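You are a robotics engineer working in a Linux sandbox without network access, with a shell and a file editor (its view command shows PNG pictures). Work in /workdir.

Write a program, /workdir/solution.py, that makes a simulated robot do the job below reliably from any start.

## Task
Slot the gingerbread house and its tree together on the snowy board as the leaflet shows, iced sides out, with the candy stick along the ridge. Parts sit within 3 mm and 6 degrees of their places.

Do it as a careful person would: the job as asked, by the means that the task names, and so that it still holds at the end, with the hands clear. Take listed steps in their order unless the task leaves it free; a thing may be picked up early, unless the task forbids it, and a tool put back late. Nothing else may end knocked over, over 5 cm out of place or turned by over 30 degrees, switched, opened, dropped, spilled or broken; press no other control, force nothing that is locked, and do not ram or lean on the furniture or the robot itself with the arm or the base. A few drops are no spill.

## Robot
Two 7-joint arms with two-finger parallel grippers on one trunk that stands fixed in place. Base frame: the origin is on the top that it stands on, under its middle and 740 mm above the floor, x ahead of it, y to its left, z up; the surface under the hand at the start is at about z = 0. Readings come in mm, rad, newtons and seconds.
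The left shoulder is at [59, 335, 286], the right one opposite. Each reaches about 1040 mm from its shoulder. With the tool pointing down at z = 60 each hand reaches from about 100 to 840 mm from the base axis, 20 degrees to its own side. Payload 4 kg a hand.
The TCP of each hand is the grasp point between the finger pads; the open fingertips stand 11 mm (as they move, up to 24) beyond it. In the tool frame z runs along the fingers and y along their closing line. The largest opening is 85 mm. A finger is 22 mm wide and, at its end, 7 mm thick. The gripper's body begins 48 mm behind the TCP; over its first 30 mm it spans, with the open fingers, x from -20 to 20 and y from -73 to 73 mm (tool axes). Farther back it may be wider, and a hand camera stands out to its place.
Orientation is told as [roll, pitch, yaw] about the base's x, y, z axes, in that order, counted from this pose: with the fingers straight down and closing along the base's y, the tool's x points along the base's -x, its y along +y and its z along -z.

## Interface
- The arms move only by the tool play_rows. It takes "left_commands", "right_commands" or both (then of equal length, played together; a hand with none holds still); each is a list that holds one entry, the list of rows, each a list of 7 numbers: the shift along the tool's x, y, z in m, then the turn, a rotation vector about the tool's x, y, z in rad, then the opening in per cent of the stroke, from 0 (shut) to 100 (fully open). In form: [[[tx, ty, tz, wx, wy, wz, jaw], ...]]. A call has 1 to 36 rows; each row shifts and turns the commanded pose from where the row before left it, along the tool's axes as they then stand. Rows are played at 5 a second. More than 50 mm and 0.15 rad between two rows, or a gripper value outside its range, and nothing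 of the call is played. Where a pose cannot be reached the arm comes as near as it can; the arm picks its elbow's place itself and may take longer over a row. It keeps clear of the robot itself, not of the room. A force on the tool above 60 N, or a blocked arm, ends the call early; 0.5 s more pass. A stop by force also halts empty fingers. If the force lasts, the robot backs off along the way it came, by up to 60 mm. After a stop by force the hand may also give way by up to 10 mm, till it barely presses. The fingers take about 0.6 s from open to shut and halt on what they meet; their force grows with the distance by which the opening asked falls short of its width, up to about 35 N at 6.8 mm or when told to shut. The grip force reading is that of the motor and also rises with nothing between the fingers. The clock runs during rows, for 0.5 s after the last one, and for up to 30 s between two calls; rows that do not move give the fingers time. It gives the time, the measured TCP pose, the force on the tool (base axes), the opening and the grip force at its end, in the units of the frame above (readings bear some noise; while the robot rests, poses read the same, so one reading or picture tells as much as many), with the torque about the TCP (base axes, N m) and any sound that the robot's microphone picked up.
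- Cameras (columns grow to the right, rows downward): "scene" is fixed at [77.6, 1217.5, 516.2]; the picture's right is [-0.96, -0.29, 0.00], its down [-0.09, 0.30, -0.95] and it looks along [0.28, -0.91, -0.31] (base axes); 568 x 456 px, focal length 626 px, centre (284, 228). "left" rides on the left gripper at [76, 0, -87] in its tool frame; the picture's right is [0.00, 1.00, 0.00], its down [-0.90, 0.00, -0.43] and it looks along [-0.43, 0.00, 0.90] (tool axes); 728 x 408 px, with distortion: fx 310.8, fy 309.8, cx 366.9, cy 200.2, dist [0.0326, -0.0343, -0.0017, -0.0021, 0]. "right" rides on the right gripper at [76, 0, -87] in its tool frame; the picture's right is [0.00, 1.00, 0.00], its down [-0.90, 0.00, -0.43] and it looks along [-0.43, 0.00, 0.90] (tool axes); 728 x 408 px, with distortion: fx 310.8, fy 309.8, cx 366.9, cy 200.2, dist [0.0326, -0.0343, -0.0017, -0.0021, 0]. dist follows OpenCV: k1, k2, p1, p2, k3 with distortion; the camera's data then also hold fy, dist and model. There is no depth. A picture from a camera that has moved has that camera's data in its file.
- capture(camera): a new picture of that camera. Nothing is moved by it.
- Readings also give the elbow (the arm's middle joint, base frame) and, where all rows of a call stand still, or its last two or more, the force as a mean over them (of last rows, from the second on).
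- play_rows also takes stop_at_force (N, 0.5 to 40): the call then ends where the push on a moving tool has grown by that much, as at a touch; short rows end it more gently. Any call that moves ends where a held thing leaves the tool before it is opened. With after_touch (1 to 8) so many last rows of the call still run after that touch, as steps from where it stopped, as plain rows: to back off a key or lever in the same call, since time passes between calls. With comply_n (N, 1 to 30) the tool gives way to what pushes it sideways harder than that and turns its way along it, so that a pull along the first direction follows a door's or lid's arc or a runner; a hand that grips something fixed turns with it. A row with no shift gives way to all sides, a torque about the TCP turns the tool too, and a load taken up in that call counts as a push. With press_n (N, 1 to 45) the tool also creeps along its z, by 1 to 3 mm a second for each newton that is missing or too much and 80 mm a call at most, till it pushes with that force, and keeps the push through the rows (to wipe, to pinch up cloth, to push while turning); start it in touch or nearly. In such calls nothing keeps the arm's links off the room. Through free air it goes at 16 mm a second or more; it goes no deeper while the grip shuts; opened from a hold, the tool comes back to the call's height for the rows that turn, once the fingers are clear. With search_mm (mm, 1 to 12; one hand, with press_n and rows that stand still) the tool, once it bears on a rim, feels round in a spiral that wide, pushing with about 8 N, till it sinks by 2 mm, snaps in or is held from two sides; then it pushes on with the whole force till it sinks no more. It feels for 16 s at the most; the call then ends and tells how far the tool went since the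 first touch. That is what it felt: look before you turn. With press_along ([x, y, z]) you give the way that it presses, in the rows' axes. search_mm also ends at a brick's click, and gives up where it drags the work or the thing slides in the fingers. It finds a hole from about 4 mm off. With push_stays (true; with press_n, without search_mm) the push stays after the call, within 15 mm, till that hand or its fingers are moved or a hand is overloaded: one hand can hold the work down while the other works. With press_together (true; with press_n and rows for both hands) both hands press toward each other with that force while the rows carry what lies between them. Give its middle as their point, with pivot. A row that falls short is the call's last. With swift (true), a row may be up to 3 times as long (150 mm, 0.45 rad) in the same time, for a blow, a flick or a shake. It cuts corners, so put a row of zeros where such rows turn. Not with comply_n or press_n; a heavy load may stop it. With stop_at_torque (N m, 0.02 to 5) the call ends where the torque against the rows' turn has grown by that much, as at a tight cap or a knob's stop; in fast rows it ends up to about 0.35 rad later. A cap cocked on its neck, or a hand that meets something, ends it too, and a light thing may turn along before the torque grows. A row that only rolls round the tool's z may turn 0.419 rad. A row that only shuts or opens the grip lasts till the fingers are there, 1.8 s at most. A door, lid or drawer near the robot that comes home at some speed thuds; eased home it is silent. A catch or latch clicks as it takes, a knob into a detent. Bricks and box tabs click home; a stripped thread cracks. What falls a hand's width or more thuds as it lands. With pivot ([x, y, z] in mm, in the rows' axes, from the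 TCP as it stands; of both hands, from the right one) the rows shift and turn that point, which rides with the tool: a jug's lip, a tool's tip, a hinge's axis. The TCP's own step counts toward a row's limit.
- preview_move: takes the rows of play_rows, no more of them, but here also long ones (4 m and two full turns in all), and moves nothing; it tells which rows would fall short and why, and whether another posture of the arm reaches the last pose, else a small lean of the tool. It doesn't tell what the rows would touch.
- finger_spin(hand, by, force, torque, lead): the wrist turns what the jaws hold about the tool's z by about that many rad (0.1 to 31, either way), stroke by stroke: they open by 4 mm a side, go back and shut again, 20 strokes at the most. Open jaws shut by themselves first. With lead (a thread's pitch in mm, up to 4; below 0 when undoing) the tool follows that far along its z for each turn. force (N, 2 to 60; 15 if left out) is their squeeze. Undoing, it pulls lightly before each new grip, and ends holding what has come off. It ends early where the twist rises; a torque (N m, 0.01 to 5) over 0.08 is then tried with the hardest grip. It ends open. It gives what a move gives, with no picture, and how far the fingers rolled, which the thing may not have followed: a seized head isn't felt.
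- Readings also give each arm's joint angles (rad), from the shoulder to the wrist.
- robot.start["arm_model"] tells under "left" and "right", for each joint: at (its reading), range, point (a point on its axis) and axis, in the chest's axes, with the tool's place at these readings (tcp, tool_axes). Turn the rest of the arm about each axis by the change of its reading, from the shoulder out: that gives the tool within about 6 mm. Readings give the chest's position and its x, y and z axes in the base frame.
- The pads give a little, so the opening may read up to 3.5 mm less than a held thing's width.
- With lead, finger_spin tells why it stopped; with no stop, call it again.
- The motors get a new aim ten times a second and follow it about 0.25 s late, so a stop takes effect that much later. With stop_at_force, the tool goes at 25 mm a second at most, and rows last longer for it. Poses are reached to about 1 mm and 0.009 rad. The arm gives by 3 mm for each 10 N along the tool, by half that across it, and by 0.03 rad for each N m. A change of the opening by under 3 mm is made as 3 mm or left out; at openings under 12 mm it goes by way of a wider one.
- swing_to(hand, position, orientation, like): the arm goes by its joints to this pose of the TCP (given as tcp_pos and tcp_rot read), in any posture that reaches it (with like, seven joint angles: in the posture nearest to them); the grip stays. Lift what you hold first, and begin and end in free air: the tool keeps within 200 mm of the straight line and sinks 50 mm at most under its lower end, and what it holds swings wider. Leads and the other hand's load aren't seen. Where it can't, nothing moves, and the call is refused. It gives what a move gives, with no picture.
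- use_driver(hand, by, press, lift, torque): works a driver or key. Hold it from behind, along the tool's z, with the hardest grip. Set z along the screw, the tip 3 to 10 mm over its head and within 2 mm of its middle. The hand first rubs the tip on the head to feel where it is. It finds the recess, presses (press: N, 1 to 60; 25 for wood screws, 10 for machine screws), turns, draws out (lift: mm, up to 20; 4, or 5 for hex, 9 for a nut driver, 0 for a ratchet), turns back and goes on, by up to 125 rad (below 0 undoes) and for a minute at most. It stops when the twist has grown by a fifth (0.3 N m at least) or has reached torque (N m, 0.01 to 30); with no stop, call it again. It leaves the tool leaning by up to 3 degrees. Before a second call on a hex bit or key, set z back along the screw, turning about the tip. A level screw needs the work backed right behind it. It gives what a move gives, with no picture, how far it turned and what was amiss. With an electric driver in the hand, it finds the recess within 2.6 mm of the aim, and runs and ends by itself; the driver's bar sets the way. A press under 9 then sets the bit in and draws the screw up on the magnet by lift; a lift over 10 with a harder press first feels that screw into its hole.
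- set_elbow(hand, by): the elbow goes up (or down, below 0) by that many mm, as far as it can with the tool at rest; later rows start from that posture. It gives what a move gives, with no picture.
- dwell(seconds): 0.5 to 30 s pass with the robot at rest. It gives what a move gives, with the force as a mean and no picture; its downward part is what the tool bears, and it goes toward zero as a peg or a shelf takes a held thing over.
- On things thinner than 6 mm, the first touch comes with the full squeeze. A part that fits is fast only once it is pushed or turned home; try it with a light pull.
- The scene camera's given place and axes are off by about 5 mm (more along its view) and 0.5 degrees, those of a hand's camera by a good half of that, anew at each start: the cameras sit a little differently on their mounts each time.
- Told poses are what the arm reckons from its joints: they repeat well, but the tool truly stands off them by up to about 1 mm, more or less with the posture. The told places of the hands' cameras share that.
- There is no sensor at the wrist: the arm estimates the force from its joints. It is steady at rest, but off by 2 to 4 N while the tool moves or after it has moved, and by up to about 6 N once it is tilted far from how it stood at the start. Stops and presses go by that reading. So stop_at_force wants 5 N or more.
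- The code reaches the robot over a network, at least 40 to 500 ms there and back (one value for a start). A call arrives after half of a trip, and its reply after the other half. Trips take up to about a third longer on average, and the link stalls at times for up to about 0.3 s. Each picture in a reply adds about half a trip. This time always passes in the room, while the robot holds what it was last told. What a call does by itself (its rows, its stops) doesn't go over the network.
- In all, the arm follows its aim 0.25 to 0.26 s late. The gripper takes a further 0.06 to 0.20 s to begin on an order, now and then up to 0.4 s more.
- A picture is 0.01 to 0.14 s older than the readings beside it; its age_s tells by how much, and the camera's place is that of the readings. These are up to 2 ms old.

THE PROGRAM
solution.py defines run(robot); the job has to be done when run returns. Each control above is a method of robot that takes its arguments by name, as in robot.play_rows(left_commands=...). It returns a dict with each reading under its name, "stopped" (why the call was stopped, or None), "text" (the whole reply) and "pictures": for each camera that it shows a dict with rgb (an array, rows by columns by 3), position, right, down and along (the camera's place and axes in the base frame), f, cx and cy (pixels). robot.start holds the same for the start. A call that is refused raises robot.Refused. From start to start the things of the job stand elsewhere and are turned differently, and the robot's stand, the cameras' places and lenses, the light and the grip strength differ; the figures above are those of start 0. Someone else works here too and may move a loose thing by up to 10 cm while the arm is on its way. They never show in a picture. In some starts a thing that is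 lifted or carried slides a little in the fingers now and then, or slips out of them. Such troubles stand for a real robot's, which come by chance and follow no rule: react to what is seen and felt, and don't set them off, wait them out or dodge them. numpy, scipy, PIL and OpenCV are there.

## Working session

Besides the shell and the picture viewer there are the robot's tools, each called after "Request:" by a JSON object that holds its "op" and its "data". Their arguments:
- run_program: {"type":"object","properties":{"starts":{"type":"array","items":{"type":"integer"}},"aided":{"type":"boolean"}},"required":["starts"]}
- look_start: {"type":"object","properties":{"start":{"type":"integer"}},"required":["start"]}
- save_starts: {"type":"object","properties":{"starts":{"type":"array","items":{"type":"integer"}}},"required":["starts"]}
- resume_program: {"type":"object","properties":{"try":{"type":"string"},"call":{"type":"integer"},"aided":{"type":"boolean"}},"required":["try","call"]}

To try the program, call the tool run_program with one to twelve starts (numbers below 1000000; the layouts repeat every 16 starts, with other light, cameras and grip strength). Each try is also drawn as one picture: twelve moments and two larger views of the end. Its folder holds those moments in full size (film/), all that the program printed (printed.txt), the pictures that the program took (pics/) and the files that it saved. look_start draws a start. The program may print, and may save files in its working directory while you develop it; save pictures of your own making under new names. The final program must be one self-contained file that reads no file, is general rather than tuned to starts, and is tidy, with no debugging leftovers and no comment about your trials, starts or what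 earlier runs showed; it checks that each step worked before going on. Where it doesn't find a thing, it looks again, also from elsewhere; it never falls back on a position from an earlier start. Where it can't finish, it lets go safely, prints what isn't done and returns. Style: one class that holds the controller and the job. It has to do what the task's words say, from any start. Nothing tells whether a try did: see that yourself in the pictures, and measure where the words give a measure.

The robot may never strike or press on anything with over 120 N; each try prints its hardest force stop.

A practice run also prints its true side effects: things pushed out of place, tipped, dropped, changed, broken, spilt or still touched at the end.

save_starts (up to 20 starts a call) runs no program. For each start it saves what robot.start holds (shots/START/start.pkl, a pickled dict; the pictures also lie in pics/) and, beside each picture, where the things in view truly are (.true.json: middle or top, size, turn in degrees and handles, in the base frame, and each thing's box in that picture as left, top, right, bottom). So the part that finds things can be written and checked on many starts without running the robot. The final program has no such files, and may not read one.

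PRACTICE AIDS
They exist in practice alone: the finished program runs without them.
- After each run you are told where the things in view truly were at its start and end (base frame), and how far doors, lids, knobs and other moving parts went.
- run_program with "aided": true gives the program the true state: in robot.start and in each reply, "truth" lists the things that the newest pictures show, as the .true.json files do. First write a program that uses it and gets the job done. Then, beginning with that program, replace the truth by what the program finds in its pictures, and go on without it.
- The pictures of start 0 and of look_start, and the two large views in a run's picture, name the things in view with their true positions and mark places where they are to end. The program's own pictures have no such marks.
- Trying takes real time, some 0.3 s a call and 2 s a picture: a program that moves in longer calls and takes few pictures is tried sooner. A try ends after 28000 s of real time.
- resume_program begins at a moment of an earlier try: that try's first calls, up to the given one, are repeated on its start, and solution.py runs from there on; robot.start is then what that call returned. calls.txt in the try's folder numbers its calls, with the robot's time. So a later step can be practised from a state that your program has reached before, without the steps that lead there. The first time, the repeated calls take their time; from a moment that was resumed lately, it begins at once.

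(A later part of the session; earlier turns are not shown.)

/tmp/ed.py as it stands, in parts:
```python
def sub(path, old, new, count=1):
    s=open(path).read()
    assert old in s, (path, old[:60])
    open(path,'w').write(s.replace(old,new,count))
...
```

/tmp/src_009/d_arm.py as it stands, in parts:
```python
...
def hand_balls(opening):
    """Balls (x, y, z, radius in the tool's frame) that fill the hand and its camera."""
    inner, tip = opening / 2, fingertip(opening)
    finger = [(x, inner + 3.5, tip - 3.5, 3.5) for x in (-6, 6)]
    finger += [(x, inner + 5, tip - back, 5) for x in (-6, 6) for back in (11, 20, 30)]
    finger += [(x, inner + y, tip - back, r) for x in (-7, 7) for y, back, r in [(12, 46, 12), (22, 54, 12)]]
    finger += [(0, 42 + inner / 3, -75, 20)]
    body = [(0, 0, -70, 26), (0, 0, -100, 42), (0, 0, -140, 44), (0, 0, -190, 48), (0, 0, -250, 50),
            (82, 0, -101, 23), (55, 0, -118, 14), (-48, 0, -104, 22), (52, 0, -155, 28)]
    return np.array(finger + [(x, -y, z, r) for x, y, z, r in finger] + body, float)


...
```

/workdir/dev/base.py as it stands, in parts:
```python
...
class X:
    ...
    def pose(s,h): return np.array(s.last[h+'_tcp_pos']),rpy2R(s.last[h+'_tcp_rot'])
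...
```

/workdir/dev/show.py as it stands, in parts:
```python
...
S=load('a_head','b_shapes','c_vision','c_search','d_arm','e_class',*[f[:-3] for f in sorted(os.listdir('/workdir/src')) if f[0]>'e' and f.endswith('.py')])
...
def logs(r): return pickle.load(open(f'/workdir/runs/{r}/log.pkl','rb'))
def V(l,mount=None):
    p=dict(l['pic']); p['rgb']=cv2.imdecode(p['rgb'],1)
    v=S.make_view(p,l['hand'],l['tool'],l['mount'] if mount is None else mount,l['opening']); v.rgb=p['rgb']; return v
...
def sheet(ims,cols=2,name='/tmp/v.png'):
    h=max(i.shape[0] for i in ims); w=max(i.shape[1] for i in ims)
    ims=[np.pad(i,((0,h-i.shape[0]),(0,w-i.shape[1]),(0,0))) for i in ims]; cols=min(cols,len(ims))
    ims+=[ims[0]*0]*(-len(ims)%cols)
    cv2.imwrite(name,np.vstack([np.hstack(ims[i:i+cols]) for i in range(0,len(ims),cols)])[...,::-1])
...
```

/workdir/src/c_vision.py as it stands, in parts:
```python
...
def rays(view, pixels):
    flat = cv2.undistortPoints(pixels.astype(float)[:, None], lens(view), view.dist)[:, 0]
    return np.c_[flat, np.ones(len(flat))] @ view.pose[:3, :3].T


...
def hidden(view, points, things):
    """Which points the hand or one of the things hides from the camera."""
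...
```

```bash
cd /workdir; grep -il -E "left the|leaves|slip|thud" runs/01[012]*/{trace,printed,calls}.txt 2>/dev/null; grep -i -h -E "left the|leaves|slip|thud" runs/01[012]*/trace.txt | cut -c1-250 | head; ls runs/011_start2 runs/011_start2/film | head -40; cat /tmp/tr.sh; cat /tmp/ed.py; cat dev/show.py; cat dev/fake.py
```

```text
runs/011_start2:
calls.txt
film
film.png
pics
printed.txt
solution.py
trace.txt

runs/011_start2/film:
00_0s.png
01_19s.png
02_43s.png
03_60s.png
04_82s.png
05_100s.png
06_127s.png
07_149s.png
08_187s.png
09_219s.png
10_271s.png
11_306s.png
#!/bin/sh
# usage: tr.sh run from to  -> compact trace
awk -v a=${2:-0} -v b=${3:-9999} '{n=($1=="!")?$2:$1} n>=a && n<=b' /workdir/runs/$1/trace.txt | grep -v -E "calibrate True *$" | sed -e 's/, /,/g; s/tilt0//g; s/-0\.0/0/g; s/0\.0/0/g' | cut -c1-${4:-170}
def sub(path, old, new, count=1):
    s=open(path).read()
    assert old in s, (path, old[:60])
    open(path,'w').write(s.replace(old,new,count))
def cut(path, start, end, new):
    s=open(path).read(); i=s.index(start); j=s.index(end,i)
    open(path,'w').write(s[:i]+new+s[j:])
a='src/a_head.py'; b='src/b_shapes.py'; e='src/e_class.py'; f='src/f_job.py'; c='src/c_search.py'; v='src/c_vision.py'; d='src/d_arm.py'
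# show.py run call[:x0,y0,x1,y1[:scale]] ... [-m]  -> /tmp/v.png ; -m draws the model as it was believed
import sys,pickle,cv2,numpy as np
sys.path.insert(0,'/workdir/dev')
from data import load,true_things,shots
import os
S=load('a_head','b_shapes','c_vision','c_search','d_arm','e_class',*[f[:-3] for f in sorted(os.listdir('/workdir/src')) if f[0]>'e' and f.endswith('.py')])
np.set_printoptions(precision=2,suppress=True,linewidth=170)
def logs(r): return pickle.load(open(f'/workdir/runs/{r}/log.pkl','rb'))
def V(l,mount=None):
    p=dict(l['pic']); p['rgb']=cv2.imdecode(p['rgb'],1)
    v=S.make_view(p,l['hand'],l['tool'],l['mount'] if mount is None else mount,l['opening']); v.rgb=p['rgb']; return v
def things(l):
    T=[S.Record(**t) for t in l['things']]
    if l['held']: h=S.Record(**l['held']); h.pose=l['tool']@h.in_hand; T.append(h)
    return T
def draw(v,things,scale=2,crop=None,gain=1):
    im=cv2.resize(v.rgb,None,fx=scale,fy=scale,interpolation=cv2.INTER_CUBIC)
    im=(255*(im/255.)**(1/gain)).astype(np.uint8)
    for t in things:
        e=S.visible_edges(v,t,[o for o in things if o is not t])
        if not len(e): continue
        p=(S.project(v,S.apply(t.pose,e[:,:3]))[0]+.5)*scale-.5
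        for q,k in zip(p,e[:,9]): cv2.circle(im,tuple((q*16).round().astype(int).tolist()),14,{1:(0,255,255),0:(255,255,0),-1:(0,0,255)}[int(k)],-1,cv2.LINE_AA,4)
    if crop: im=im[crop[1]*scale:crop[3]*scale,crop[0]*scale:crop[2]*scale]
    return im
def sheet(ims,cols=2,name='/tmp/v.png'):
    h=max(i.shape[0] for i in ims); w=max(i.shape[1] for i in ims)
    ims=[np.pad(i,((0,h-i.shape[0]),(0,w-i.shape[1]),(0,0))) for i in ims]; cols=min(cols,len(ims))
    ims+=[ims[0]*0]*(-len(ims)%cols)
    cv2.imwrite(name,np.vstack([np.hstack(ims[i:i+cols]) for i in range(0,len(ims),cols)])[...,::-1])
if __name__=='__main__':
    ims=[]
    for a in sys.argv[1:]:
        if '_start' in a: L=logs(a); continue
        if a=='-m': continue
        a=a.split(':'); l=[l for l in L if l['call']<=int(a[0])][-1]
        ims.append(draw(V(l),things(l) if '-m' in sys.argv else [],int(a[2]) if len(a)>2 else 1,list(map(int,a[1].split(','))) if len(a)>1 else None,1.3))
    sheet(ims)
# kinematic stand-in for the robot: checks plans offline (truth only)
import sys,pickle,json,numpy as np
sys.path.insert(0,'/workdir/dev')
from data import *
import os
S=load('a_head','b_shapes','c_vision','c_search','d_arm','e_class',*[f[:-3] for f in sorted(os.listdir('/workdir/src')) if f[0]>'e' and f.endswith('.py')])
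class Fake:
    Refused=ValueError
    def __init__(s,n):
        s.start,s.truth=shots(n); s.now=dict(s.start); s.arms={h:S.make_arm(s.start,h) for h in S.HANDS}
        s.q={h:np.array(s.start[h+'_joint angles']) for h in S.HANDS}; s.cmd={h:S.forward(s.arms[h],s.q[h][None])[0][0] for h in S.HANDS}
        s.worst={}; s.tag=''; s.b=None
        t=([t for t in s.truth if 'leaflet' in t['name']]+[dict(centre=[250,-210,0],yaw=136,size=[420,193,265])])[0]; s.leaf=S.shift(*t['centre'][:2])@S.turn(S.Z*t['yaw']*S.DEG); w,d,h=t['size']
        bd=[t for t in s.truth if 'snowy' in t['name']][0]; g=np.sign(S.apply(S.inverse(s.leaf),np.array(bd['centre']))[1])
        o=[(g*d/2,0),(-g*d/2,h),(-g*d/2,0)]; o=o if g>0 else o[::-1]
        s.lshape=[S.prism(o,w,S.turn(S.Z*np.pi/2)@S.UPRIGHT,spacing=200)]
    def low(s,key,v,info=''):
        if v<s.worst.get(key,(1e9,))[0]: s.worst[key]=(round(float(v),2),s.tag,info)
    def rep(s):
        s.now=dict(s.now); s.now['text']=''
        for h in S.HANDS:
            T=S.forward(s.arms[h],s.q[h][None])[0][0]
            s.now[h+'_tcp_pos']=T[:3,3].round(1).tolist(); s.now[h+'_tcp_rot']=S.Rotation.from_matrix((T@S.DOWN)[:3,:3]).as_euler('xyz').tolist(); s.now[h+'_joint angles']=s.q[h].tolist()
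        return s.now
    def play_rows(s,**kw):
        for h in S.HANDS:
            if h+'_commands' in kw:
                rows=kw[h+'_commands'][0]; assert len(rows)<=36
                for r in rows:
                    assert S.norm(np.array(r[:3]))<=0.05 and S.norm(np.array(r[3:6]))<=0.15,r
                    s.cmd[h]=s.cmd[h]@S.offset(np.array(r[:6])*np.repeat([1000,1],3))
                    q,m,p=S.follow(s.arms[h],s.q[h][None],s.cmd[h][None],5); s.q[h]=q[0]
                    mm=np.minimum(q[0]-s.arms[h].limits[:,0],s.arms[h].limits[:,1]-q[0])
                    s.low('joint',mm.min(),f'{h[0]}{mm.argmin()+1}'); s.low('miss',-m[0])
                    B=S.hand_balls(r[6]*.85); c=S.apply(s.cmd[h],B[:,:3]); rad=B[:,3]
                    links=np.array([p[0,3]*(1-k)+p[0,5]*k for k in np.linspace(0,1,6)]); c=np.vstack([c,links]); rad=np.r_[rad,[50]*6]
                    if s.b.held and h==s.b.busy: e=S.apply(s.cmd[h]@s.b.held.in_hand,S.HULLS[s.b.held.kind]); c=np.vstack([c,e]); rad=np.r_[rad,np.zeros(len(e))]
                    s.low('leaf',(S.distance_to(s.lshape,s.leaf,c)-rad).min())
                s.now[h+'_opening']=rows[-1][6]*.85+.7; s.now[h+'_grip_force']=3*(rows[-1][6]<26)
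        s.now['t']+=len(rows)*.2+.7; return s.rep()
    def swing_to(s,hand,position,orientation,like):
        s.cmd[hand]=S.shift(*position)@S.turn(S.Rotation.from_euler('xyz',orientation).as_rotvec())@S.DOWN
        s.q[hand]=S.follow(s.arms[hand],np.array([like]),s.cmd[hand][None],9)[0][0]; return s.rep()
    def dwell(s,seconds): s.now['t']+=seconds+.2; return s.rep()
def sees(views,thing,*a,**k): thing.support=1; thing.shown=99; return True
S.right_way_round=lambda *a:True; S.measure=sees; S.fit=lambda views,things,*a,**k:[sees(0,t) for t in things]
class B(S.HouseBuilder):
    busy=None; plans=None
    def look(s,*hands): s.wait(); s.robot.now['t']+=.3; return [None]
    def follow_board(s,*a,**k): return True
    def take_stock(s,views,thorough=False):
        if s.board is None:
            T=true_things(S,s.robot.truth)
            for t in T: t.place=None; t.facing_known=True; t.spread=S.AS_IT_CAME
            s.board=[t for t in T if t.kind=='board'][0]; s.parts=[t for t in T if t.kind!='board']
        return len(views)>=s.stations
    def next_plan(s):
        p=super().next_plan()
        if p: s.busy=p.hand; s.plans.append(f"{p.hand[0]}{p.cost:.0f}/{np.degrees(np.hypot(*S.tool_coordinates(p.grip)[3:5])):.0f}"); s.robot.tag=p.part.kind
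        return p
if __name__=='__main__':
    import io,contextlib
    for n in map(int,sys.argv[2:]):
        f=Fake(n); b=f.b=B(f); b.plans=[]; b.stations=int(sys.argv[1]); o=io.StringIO()
        with contextlib.redirect_stdout(o): b.build()
        print(n,'t',round(f.now['t']),f.worst,' '.join(b.plans),o.getvalue().strip()[:60].replace('The house and its tree are built.',''))
```

```bash
cd /workdir; for r in runs/009* runs/010* runs/011*; do echo == $r; cat $r/trace.txt $r/printed.txt 2>/dev/null | grep -E "!|moved" | awk '{print}' | grep -E "!|moved\[[^]]*(-?[3-9]\.[0-9]|[0-9][0-9]\.[0-9])" | cut -c1-200 | head -8; done
```

```text
== runs/009_start0
   ! 98 154.2 stopped in row 22 (right hand): the force on the tool changed by as much as was asked; the commanded pose now lies on the row's line, as far along as the tool got []
   ! 186 274.7 stopped in row 7 (right hand): the force on the tool changed by as much as was asked; the commanded pose now lies on the row's line, as far along as the tool got []
   ! 195 282.9 stopped in row 7 (right hand): the force on the tool changed by as much as was asked; the commanded pose now lies on the row's line, as far along as the tool got []
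   ! 272 414.4 stopped in row 10 (right hand): the force on the tool changed by as much as was asked; the commanded pose now lies on the row's line, as far along as the tool got []
== runs/009_start2
== runs/009_start8
   ! 113 179.8 None ['right hand out of reach, approached as far as the arm can: row 6 (row 6: joint 6 at its end (1 is at the shoulder); short by 12.0 mm and 0.0 rad)']
   ! 114 182.1 None ['left hand out of reach, approached as far as the arm can: row 8 (row 8: the arm would meet the other arm; short by 45.0 mm and 0.087 rad)']
   ! 141 235.4 None ['right hand out of reach, approached as far as the arm can: row 5 (row 5: joint 6 at its end (1 is at the shoulder); short by 13.0 mm and 0.017 rad)']
   ! 142 237.3 None ['left hand out of reach, approached as far as the arm can: row 7 (row 7: the arm would meet the other arm; short by 14.0 mm and 0.035 rad)']
   ! 146 239.9 None ['left hand out of reach, approached as far as the arm can: row 1 (row 1: the arm would meet the other arm; short by 34.0 mm and 0.035 rad)']
   ! 207 395.3 None ['right hand out of reach, approached as far as the arm can: row 6 (row 6: joint 6 at its end (1 is at the shoulder); short by 9.0 mm and 0.017 rad)']
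   ! 208 397.5 None ['left hand out of reach, approached as far as the arm can: row 8 (row 8: the arm would meet the other arm; short by 45.0 mm and 0.122 rad)']
== runs/010_start2
== runs/010_start7
== runs/010_start8
== runs/011_start2
== runs/011_start3
== runs/011_start8
== runs/011_start9
```

```bash
cd /workdir; for r in runs/010* runs/011*; do echo == $r; wc -l $r/trace.txt $r/printed.txt | head -2; done; cat runs/011_start9/trace.txt | cut -c1-200 | head -70
```

```text
== runs/010_start2
 17 runs/010_start2/trace.txt
  0 runs/010_start2/printed.txt
== runs/010_start7
 17 runs/010_start7/trace.txt
  0 runs/010_start7/printed.txt
== runs/010_start8
 17 runs/010_start8/trace.txt
  0 runs/010_start8/printed.txt
== runs/011_start2
  75 runs/011_start2/trace.txt
   0 runs/011_start2/printed.txt
== runs/011_start3
  34 runs/011_start3/trace.txt
   0 runs/011_start3/printed.txt
== runs/011_start8
  75 runs/011_start8/trace.txt
   0 runs/011_start8/printed.txt
== runs/011_start9
  71 runs/011_start9/trace.txt
   0 runs/011_start9/printed.txt
('wall', 0, 0.57, 1.0, 1.5, 28.0, 1, 3, 0, 26.8, 6.8, 2.2, 1.9, 6.8, 2.7)
('wall', 1, 1.38, -1.0, -1.5, 14.0, 0, 0, 1, 13.6, 6.8, 2.9, 1.1, 6.8, 3.0)
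('wall', 2, 1.48, 0.0, 1.5, 10.5, 0, 0, 0, 10.8, 6.8, 3.7, 1.1, 6.8, 3.4)
('wall', 3, 0.97, -0.5, -0.0, 14.0, 1, 1, 1, 27.6, 6.8, 4.5, 1.5, 6.8, 3.5)
('wall', 4, 0.89, 0.5, 0.0, 10.5, 0, 0, 0, 10.8, 6.8, 3.9, 1.1, 6.8, 3.1)
('wall', 5, 1.18, -1.0, -0.0, 10.5, 0, 3, 1, 10.8, 6.8, 2.8, 1.6, 6.8, 4.3)
('wall', 6, 1.6, 0.0, 0.0, 28.0, 0, 0, 1, 27.6, 6.8, 3.5, 1.3, 6.8, 4.0)
('wall', 7, 1.1, -0.0, -1.5, 10.5, 0, 1, 0, 10.8, 6.8, 3.0, 1.1, 6.8, 3.7)
('wall', 8, 0.51, 0.0, 0.0, 10.5, 0, 0, 1, 10.8, 6.8, 0.6, 1.3, 6.8, 0.9)
('wall', 9, 0.72, -0.5, -0.0, 28.0, 0, 3, 0, 28.0, 6.8, 2.5, 1.9, 6.8, 2.2)
('wall', 10, 0.96, 0.0, 1.5, 10.5, 1, 3, 0, 27.6, 6.8, 3.8, 1.8, 6.8, 4.1)
('wall', 11, 1.48, -0.0, -0.0, 14.0, 0, 1, 0, 13.6, 6.8, 3.4, 1.3, 6.8, 3.8)
('wall', 12, 0.92, 1.0, 1.5, 28.0, 0, 0, 0, 27.6, 6.8, 3.2, 1.3, 6.8, 3.3)
('wall', 13, 1.15, -0.0, -0.0, 10.5, 1, 3, 0, 27.6, 6.8, 3.8, 1.9, 6.8, 4.4)
('wall', 14, 1.28, 0.0, 1.5, 10.5, 1, 3, 0, 27.6, 6.4, 21.3, 2.2, 6.4, 21.1)
('wall', 15, 0.81, -0.5, -0.0, 28.0, 0, 0, 0, 28.0, 6.8, 2.2, 1.2, 6.8, 2.3)
('wall', 16, 1.27, 0.0, 0.0, 28.0, 0, 3, 1, 27.6, 6.8, 3.1, 1.8, 6.8, 3.1)
('wall', 17, 0.92, -0.5, -1.5, 14.0, 1, 1, 0, 27.6, 6.8, 3.5, 1.5, 6.8, 3.7)
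('wall', 18, 1.7, 1.0, 1.5, 28.0, 1, 0, 0, 27.6, 6.8, 3.0, 1.5, 6.8, 2.8)
('wall', 19, 1.58, -0.5, -1.5, 14.0, 1, 1, 0, 27.6, 6.8, 3.6, 1.5, 6.8, 4.0)
('wall', 20, 0.8, 0.0, 0.0, 14.0, 1, 0, 1, 27.6, 6.8, 3.7, 1.4, 6.8, 4.1)
('wall', 21, 0.87, -0.5, -1.5, 14.0, 0, 3, 1, 13.6, 6.8, 3.6, 1.7, 6.8, 2.6)
('wall', 0, 1.71, 1.0, 0.0, 10.5, 0, 3, 0, 10.8, 6.8, 3.5, 1.5, 6.8, 3.6)
('wall', 1, 1.53, -1.0, -1.5, 28.0, 0, 0, 1, 27.6, 6.8, 3.8, 1.3, 6.8, 3.7)
('wall', 2, 1.23, 1.0, 1.5, 14.0, 1, 3, 0, 27.6, 6.8, 3.9, 2.0, 6.8, 4.2)
('wall', 3, 1.29, -0.0, -0.0, 14.0, 0, 3, 1, 13.6, 6.8, 3.7, 1.8, 6.8, 4.6)
('wall', 4, 1.4, 0.0, 0.0, 10.5, 0, 3, 0, 10.4, 6.8, 4.1, 1.5, 6.8, 3.5)
('wall', 5, 1.35, -0.5, -0.0, 14.0, 1, 0, 1, 27.6, 6.8, 4.0, 1.3, 6.8, 3.8)
('wall', 6, 1.65, 0.0, 0.0, 28.0, 0, 0, 0, 27.6, 6.8, 3.4, 1.3, 6.8, 3.9)
('wall', 7, 0.97, -0.0, -0.0, 14.0, 0, 0, 0, 13.6, 6.8, 3.3, 1.0, 6.8, 3.4)
('wall', 8, 0.69, 0.0, 0.0, 14.0, 0, 0, 0, 13.6, 6.8, 3.0, 1.4, 6.8, 3.1)
('wall', 9, 0.54, -0.0, -1.5, 28.0, 0, 1, 0, 27.6, 7.2, 0.2, 1.3, 7.2, 0.3)
('wall', 10, 1.14, 0.0, 0.0, 14.0, 1, 0, 0, 28.4, 6.4, 22.5, 1.5, 6.4, 22.0)
('wall', 11, 1.72, -0.0, -0.0, 10.5, 1, 3, 0, 28.0, 6.8, 4.1, 1.8, 6.8, 4.7)
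('wall', 12, 1.43, 1.0, 0.0, 14.0, 0, 1, 0, 14.4, 6.8, 4.0, 1.2, 6.8, 4.4)
('wall', 13, 1.42, -0.5, -0.0, 10.5, 1, 0, 0, 28.4, 6.8, 4.0, 1.5, 6.8, 4.2)
('wall', 14, 0.55, 0.5, 0.0, 14.0, 1, 0, 0, 28.4, 6.8, 0.3, 1.4, 6.8, 0.2)
('wall', 15, 1.63, -0.0, -0.0, 28.0, 0, 0, 0, 28.0, 6.4, 23.7, 1.1, 6.4, 23.0)
('wall', 16, 1.51, 0.0, 0.0, 14.0, 0, 1, 0, 14.0, 6.4, 23.7, 1.2, 6.4, 23.7)
('wall', 17, 1.35, -0.0, -1.5, 10.5, 0, 3, 0, 10.8, 6.4, 24.2, 1.9, 6.4, 23.7)
('wall', 18, 1.75, 0.5, 0.0, 10.5, 1, 0, 0, 28.0, 6.4, 23.3, 1.2, 6.4, 23.3)
('wall', 19, 1.26, -1.0, -0.0, 10.5, 1, 1, 0, 28.0, 6.8, 1.6, 1.7, 6.8, 1.4)
('wall', 20, 0.66, 0.5, 1.5, 14.0, 0, 0, 0, 13.6, 7.2, 0.2, 1.0, 7.2, 0.1)
('wall', 21, 1.22, -1.0, -0.0, 14.0, 0, 0, 0, 14.0, 6.8, 0.6, 1.3, 6.8, 0.9)
('short tree', 0, 1.6, 0.5, 1.5, 14.0, 1, 1, 0, 29.6, 7.2, 3.9, 1.5, 7.2, 3.9)
('short tree', 1, 1.41, -0.0, -1.5, 14.0, 0, 3, 1, 13.6, 6.8, 3.3, 1.7, 6.8, 3.4)
('short tree', 2, 0.8, 1.0, 1.5, 14.0, 1, 3, 0, 28.0, 6.8, 1.0, 2.1, 6.8, 1.2)
('short tree', 3, 1.52, -0.5, -1.5, 28.0, 1, 1, 0, 28.0, 6.8, 23.5, 1.7, 6.8, 23.4)
('short tree', 4, 0.64, 0.0, 0.0, 28.0, 0, 1, 1, 28.0, 6.8, 1.8, 1.5, 6.8, 1.6)
('short tree', 5, 1.08, -0.0, -1.5, 28.0, 0, 3, 0, 28.0, 6.8, 2.8, 1.6, 6.8, 2.3)
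('short tree', 6, 0.98, 0.5, 1.5, 28.0, 1, 0, 0, 28.0, 6.8, 3.2, 1.5, 6.8, 3.5)
('short tree', 7, 0.75, -0.0, -0.0, 14.0, 1, 0, 0, 28.0, 6.8, 3.0, 1.5, 6.8, 2.6)
('short tree', 8, 0.52, 0.0, 0.0, 10.5, 0, 0, 0, 10.8, 6.8, 2.9, 1.1, 6.8, 2.7)
('short tree', 9, 1.24, -1.0, -1.5, 14.0, 1, 1, 0, 28.0, 6.8, 3.2, 1.9, 7.2, 2.6)
('short tree', 10, 0.53, 0.5, 0.0, 14.0, 0, 0, 0, 14.0, 6.8, 3.0, 1.1, 6.8, 2.2)
('short tree', 11, 1.04, -0.0, -1.5, 14.0, 0, 1, 0, 14.0, 6.8, 2.5, 1.2, 6.8, 3.0)
('short tree', 12, 0.62, 0.5, 0.0, 10.5, 1, 0, 0, 28.0, 6.8, 3.0, 1.6, 6.8, 2.8)
('short tree', 13, 0.78, -0.0, -0.0, 10.5, 1, 0, 1, 28.0, 6.8, 3.0, 1.7, 6.8, 3.2)
('short tree', 14, 0.92, 1.0, 0.0, 14.0, 0, 1, 1, 14.0, 6.8, 2.9, 1.3, 6.8, 3.0)
('short tree', 15, 0.76, -0.0, -0.0, 10.5, 1, 3, 0, 28.0, 6.8, 3.4, 2.1, 6.8, 2.8)
('short tree', 16, 1.65, 0.5, 0.0, 14.0, 0, 1, 0, 14.0, 6.8, 23.6, 1.5, 6.8, 23.1)
('short tree', 17, 1.5, -0.0, -0.0, 28.0, 0, 3, 1, 28.0, 6.8, 23.1, 2.1, 6.8, 23.7)
('short tree', 18, 1.2, 0.5, 0.0, 28.0, 0, 0, 0, 28.0, 6.8, 23.4, 1.4, 6.8, 23.2)
('short tree', 19, 0.69, -0.0, -0.0, 28.0, 1, 1, 1, 28.0, 6.8, 2.2, 1.4, 6.8, 1.9)
('short tree', 20, 1.37, 0.5, 1.5, 14.0, 0, 0, 0, 14.0, 6.8, 23.3, 1.4, 6.8, 23.0)
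('short tree', 21, 0.9, -0.0, -1.5, 10.5, 0, 0, 0, 10.0, 6.8, 0.6, 1.3, 6.8, 0.4)
('tall tree', 0, 1.49, 0.0, 0.0, 14.0, 0, 3, 0, 14.0, 6.8, 23.3, 1.9, 6.8, 23.1)
('tall tree', 1, 1.67, -1.0, -1.5, 28.0, 1, 0, 1, 28.0, 6.8, 22.6, 1.5, 6.8, 22.1)
('tall tree', 2, 0.81, 0.0, 0.0, 28.0, 1, 0, 1, 28.0, 6.8, 2.2, 1.2, 6.8, 2.8)
('tall tree', 3, 1.31, -1.0, -1.5, 14.0, 0, 1, 1, 13.6, 6.8, 3.4, 1.3, 6.8, 3.0)
```

```bash
cd /workdir; for r in runs/012*; do echo == $r $(tail -1 $r/trace.txt | cut -c1-12); grep "!" $r/trace.txt | grep -v "changed by as much" | sed -e 's/out of reach, approached as far as the arm can//' | cut -c1-170 | head -6; done; python3 dev/show.py -m 012_start16 197 200
```

```text
== runs/012_start16 384 590.4 ne
   ! 128 202.0 None ['right hand : row 4 (row 4: joint 4 at its end (1 is at the shoulder); short by 12.0 mm and 0.0 rad)']
   ! 129 203.0 None ['right hand : row 1 (row 1: joint 4 at its end (1 is at the shoulder); short by 8.0 mm and 0.0 rad)']
   ! 161 257.7 None ['right hand : row 3 (row 3: joint 4 at its end (1 is at the shoulder); short by 18.0 mm and 0.052 rad)']
   ! 162 259.4 None ['right hand : row 1 (row 1: joint 4 at its end (1 is at the shoulder); short by 22.0 mm and 0.017 rad)']
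== runs/012_start17 380 644.6 ne
== runs/012_start18 273 518.7 ne
== runs/012_start19 233 334.7 ne
== runs/012_start20 228 291.0 ne
== runs/012_start21 125 194.6 ne
== runs/012_start22 146 211.1 ne
== runs/012_start23 240 357.9 ne
```

View /tmp/v.png

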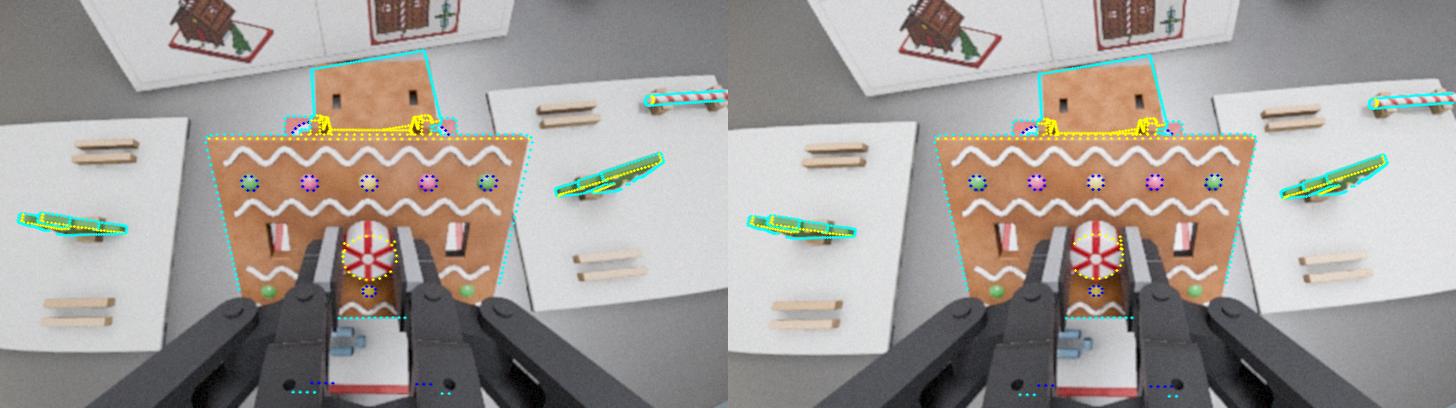

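```bash
cd /workdir; cat > /tmp/t9.py <<'EOF'
import sys; sys.path.insert(0,'/workdir/dev')
from show import *
L=logs('012_start20'); ims=[]
for o in (7,21,30,46,60,85):
    l=min(L,key=lambda l:abs(l['opening']-o)+ (l['tool'][2,3]<150)*0.5); v=V(l)
    im=(255*(v.rgb/255.)**.6).astype(np.uint8).copy()
    g=np.stack(np.meshgrid(np.arange(0,728,4),np.arange(0,408,4)),-1).reshape(-1,2)
    P=v.pose[:3,3]+S.rays(v,g)*300
    h=S.hidden(v,P,[])
    for q in g[h]: im[q[1],q[0]]=(255,0,0); im[q[1],q[0]+1]=(255,0,0)
    cv2.putText(im,str(l['opening']),(10,20),0,.7,(255,255,0),2); ims.append(im[120:])
sheet(ims)
EOF
python3 /tmp/t9.py
```

```text
(no output)
```

View /tmp/v.png

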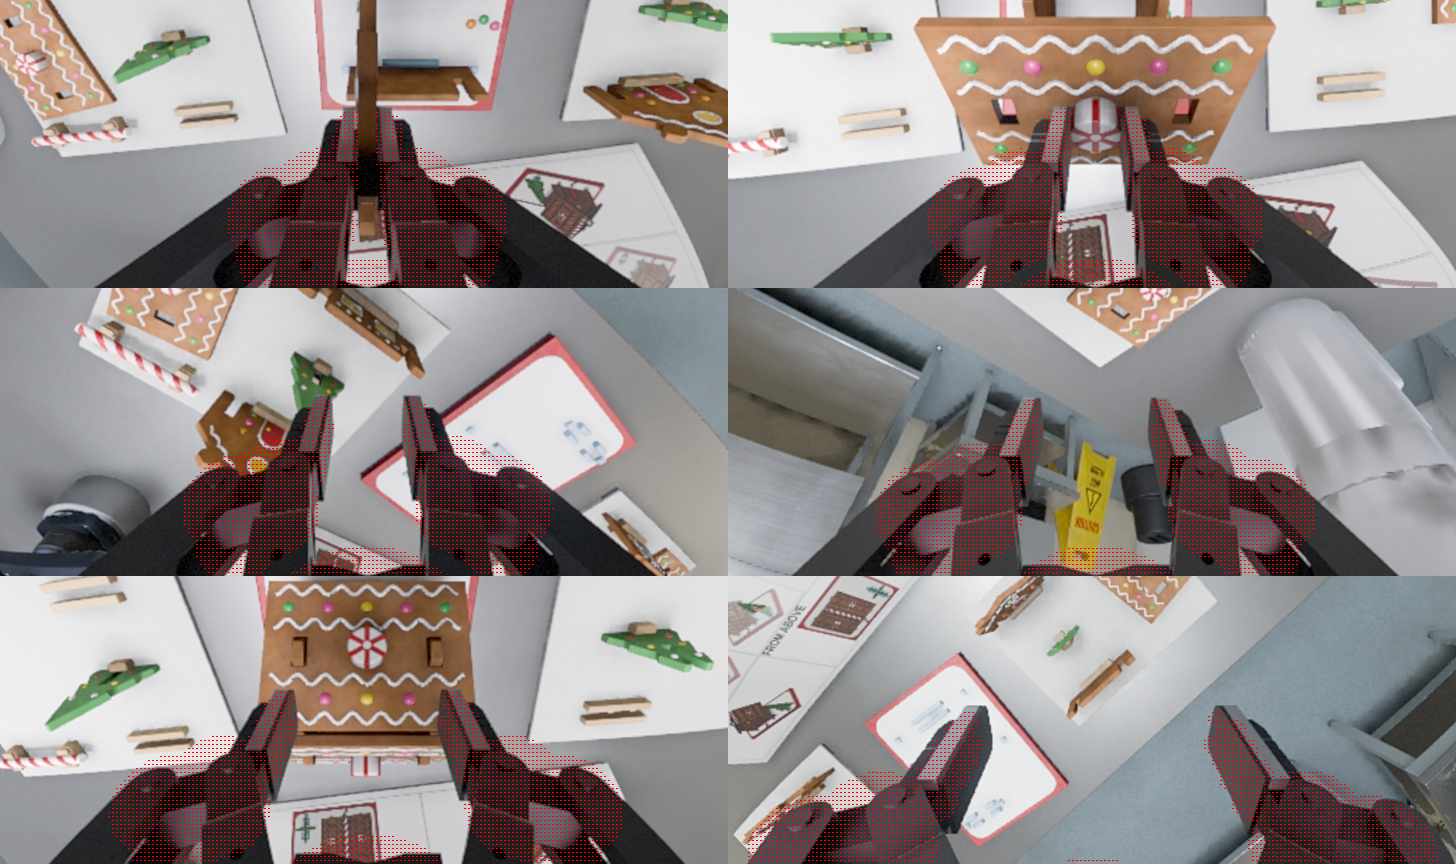

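```bash
cd /workdir; cat > /tmp/e1.py <<'EOF'
exec(open('/tmp/ed.py').read())
sub(d,"    finger += [(0, 42 + inner / 3, -75, 20)]\n","    finger += [(x, 12 + inner / 2, -45, 11) for x in (-8, 8)]\n    finger += [(2, 32 + 0.75 * inner, -44, 12), (2, 40 + inner / 2, -56, 14), (0, 42 + inner / 3, -75, 20)]\n")
EOF
python3 /tmp/e1.py; sed -i "s/012_start20/012_start16/" /tmp/t9.py; python3 /tmp/t9.py
```

```text
(no output)
```

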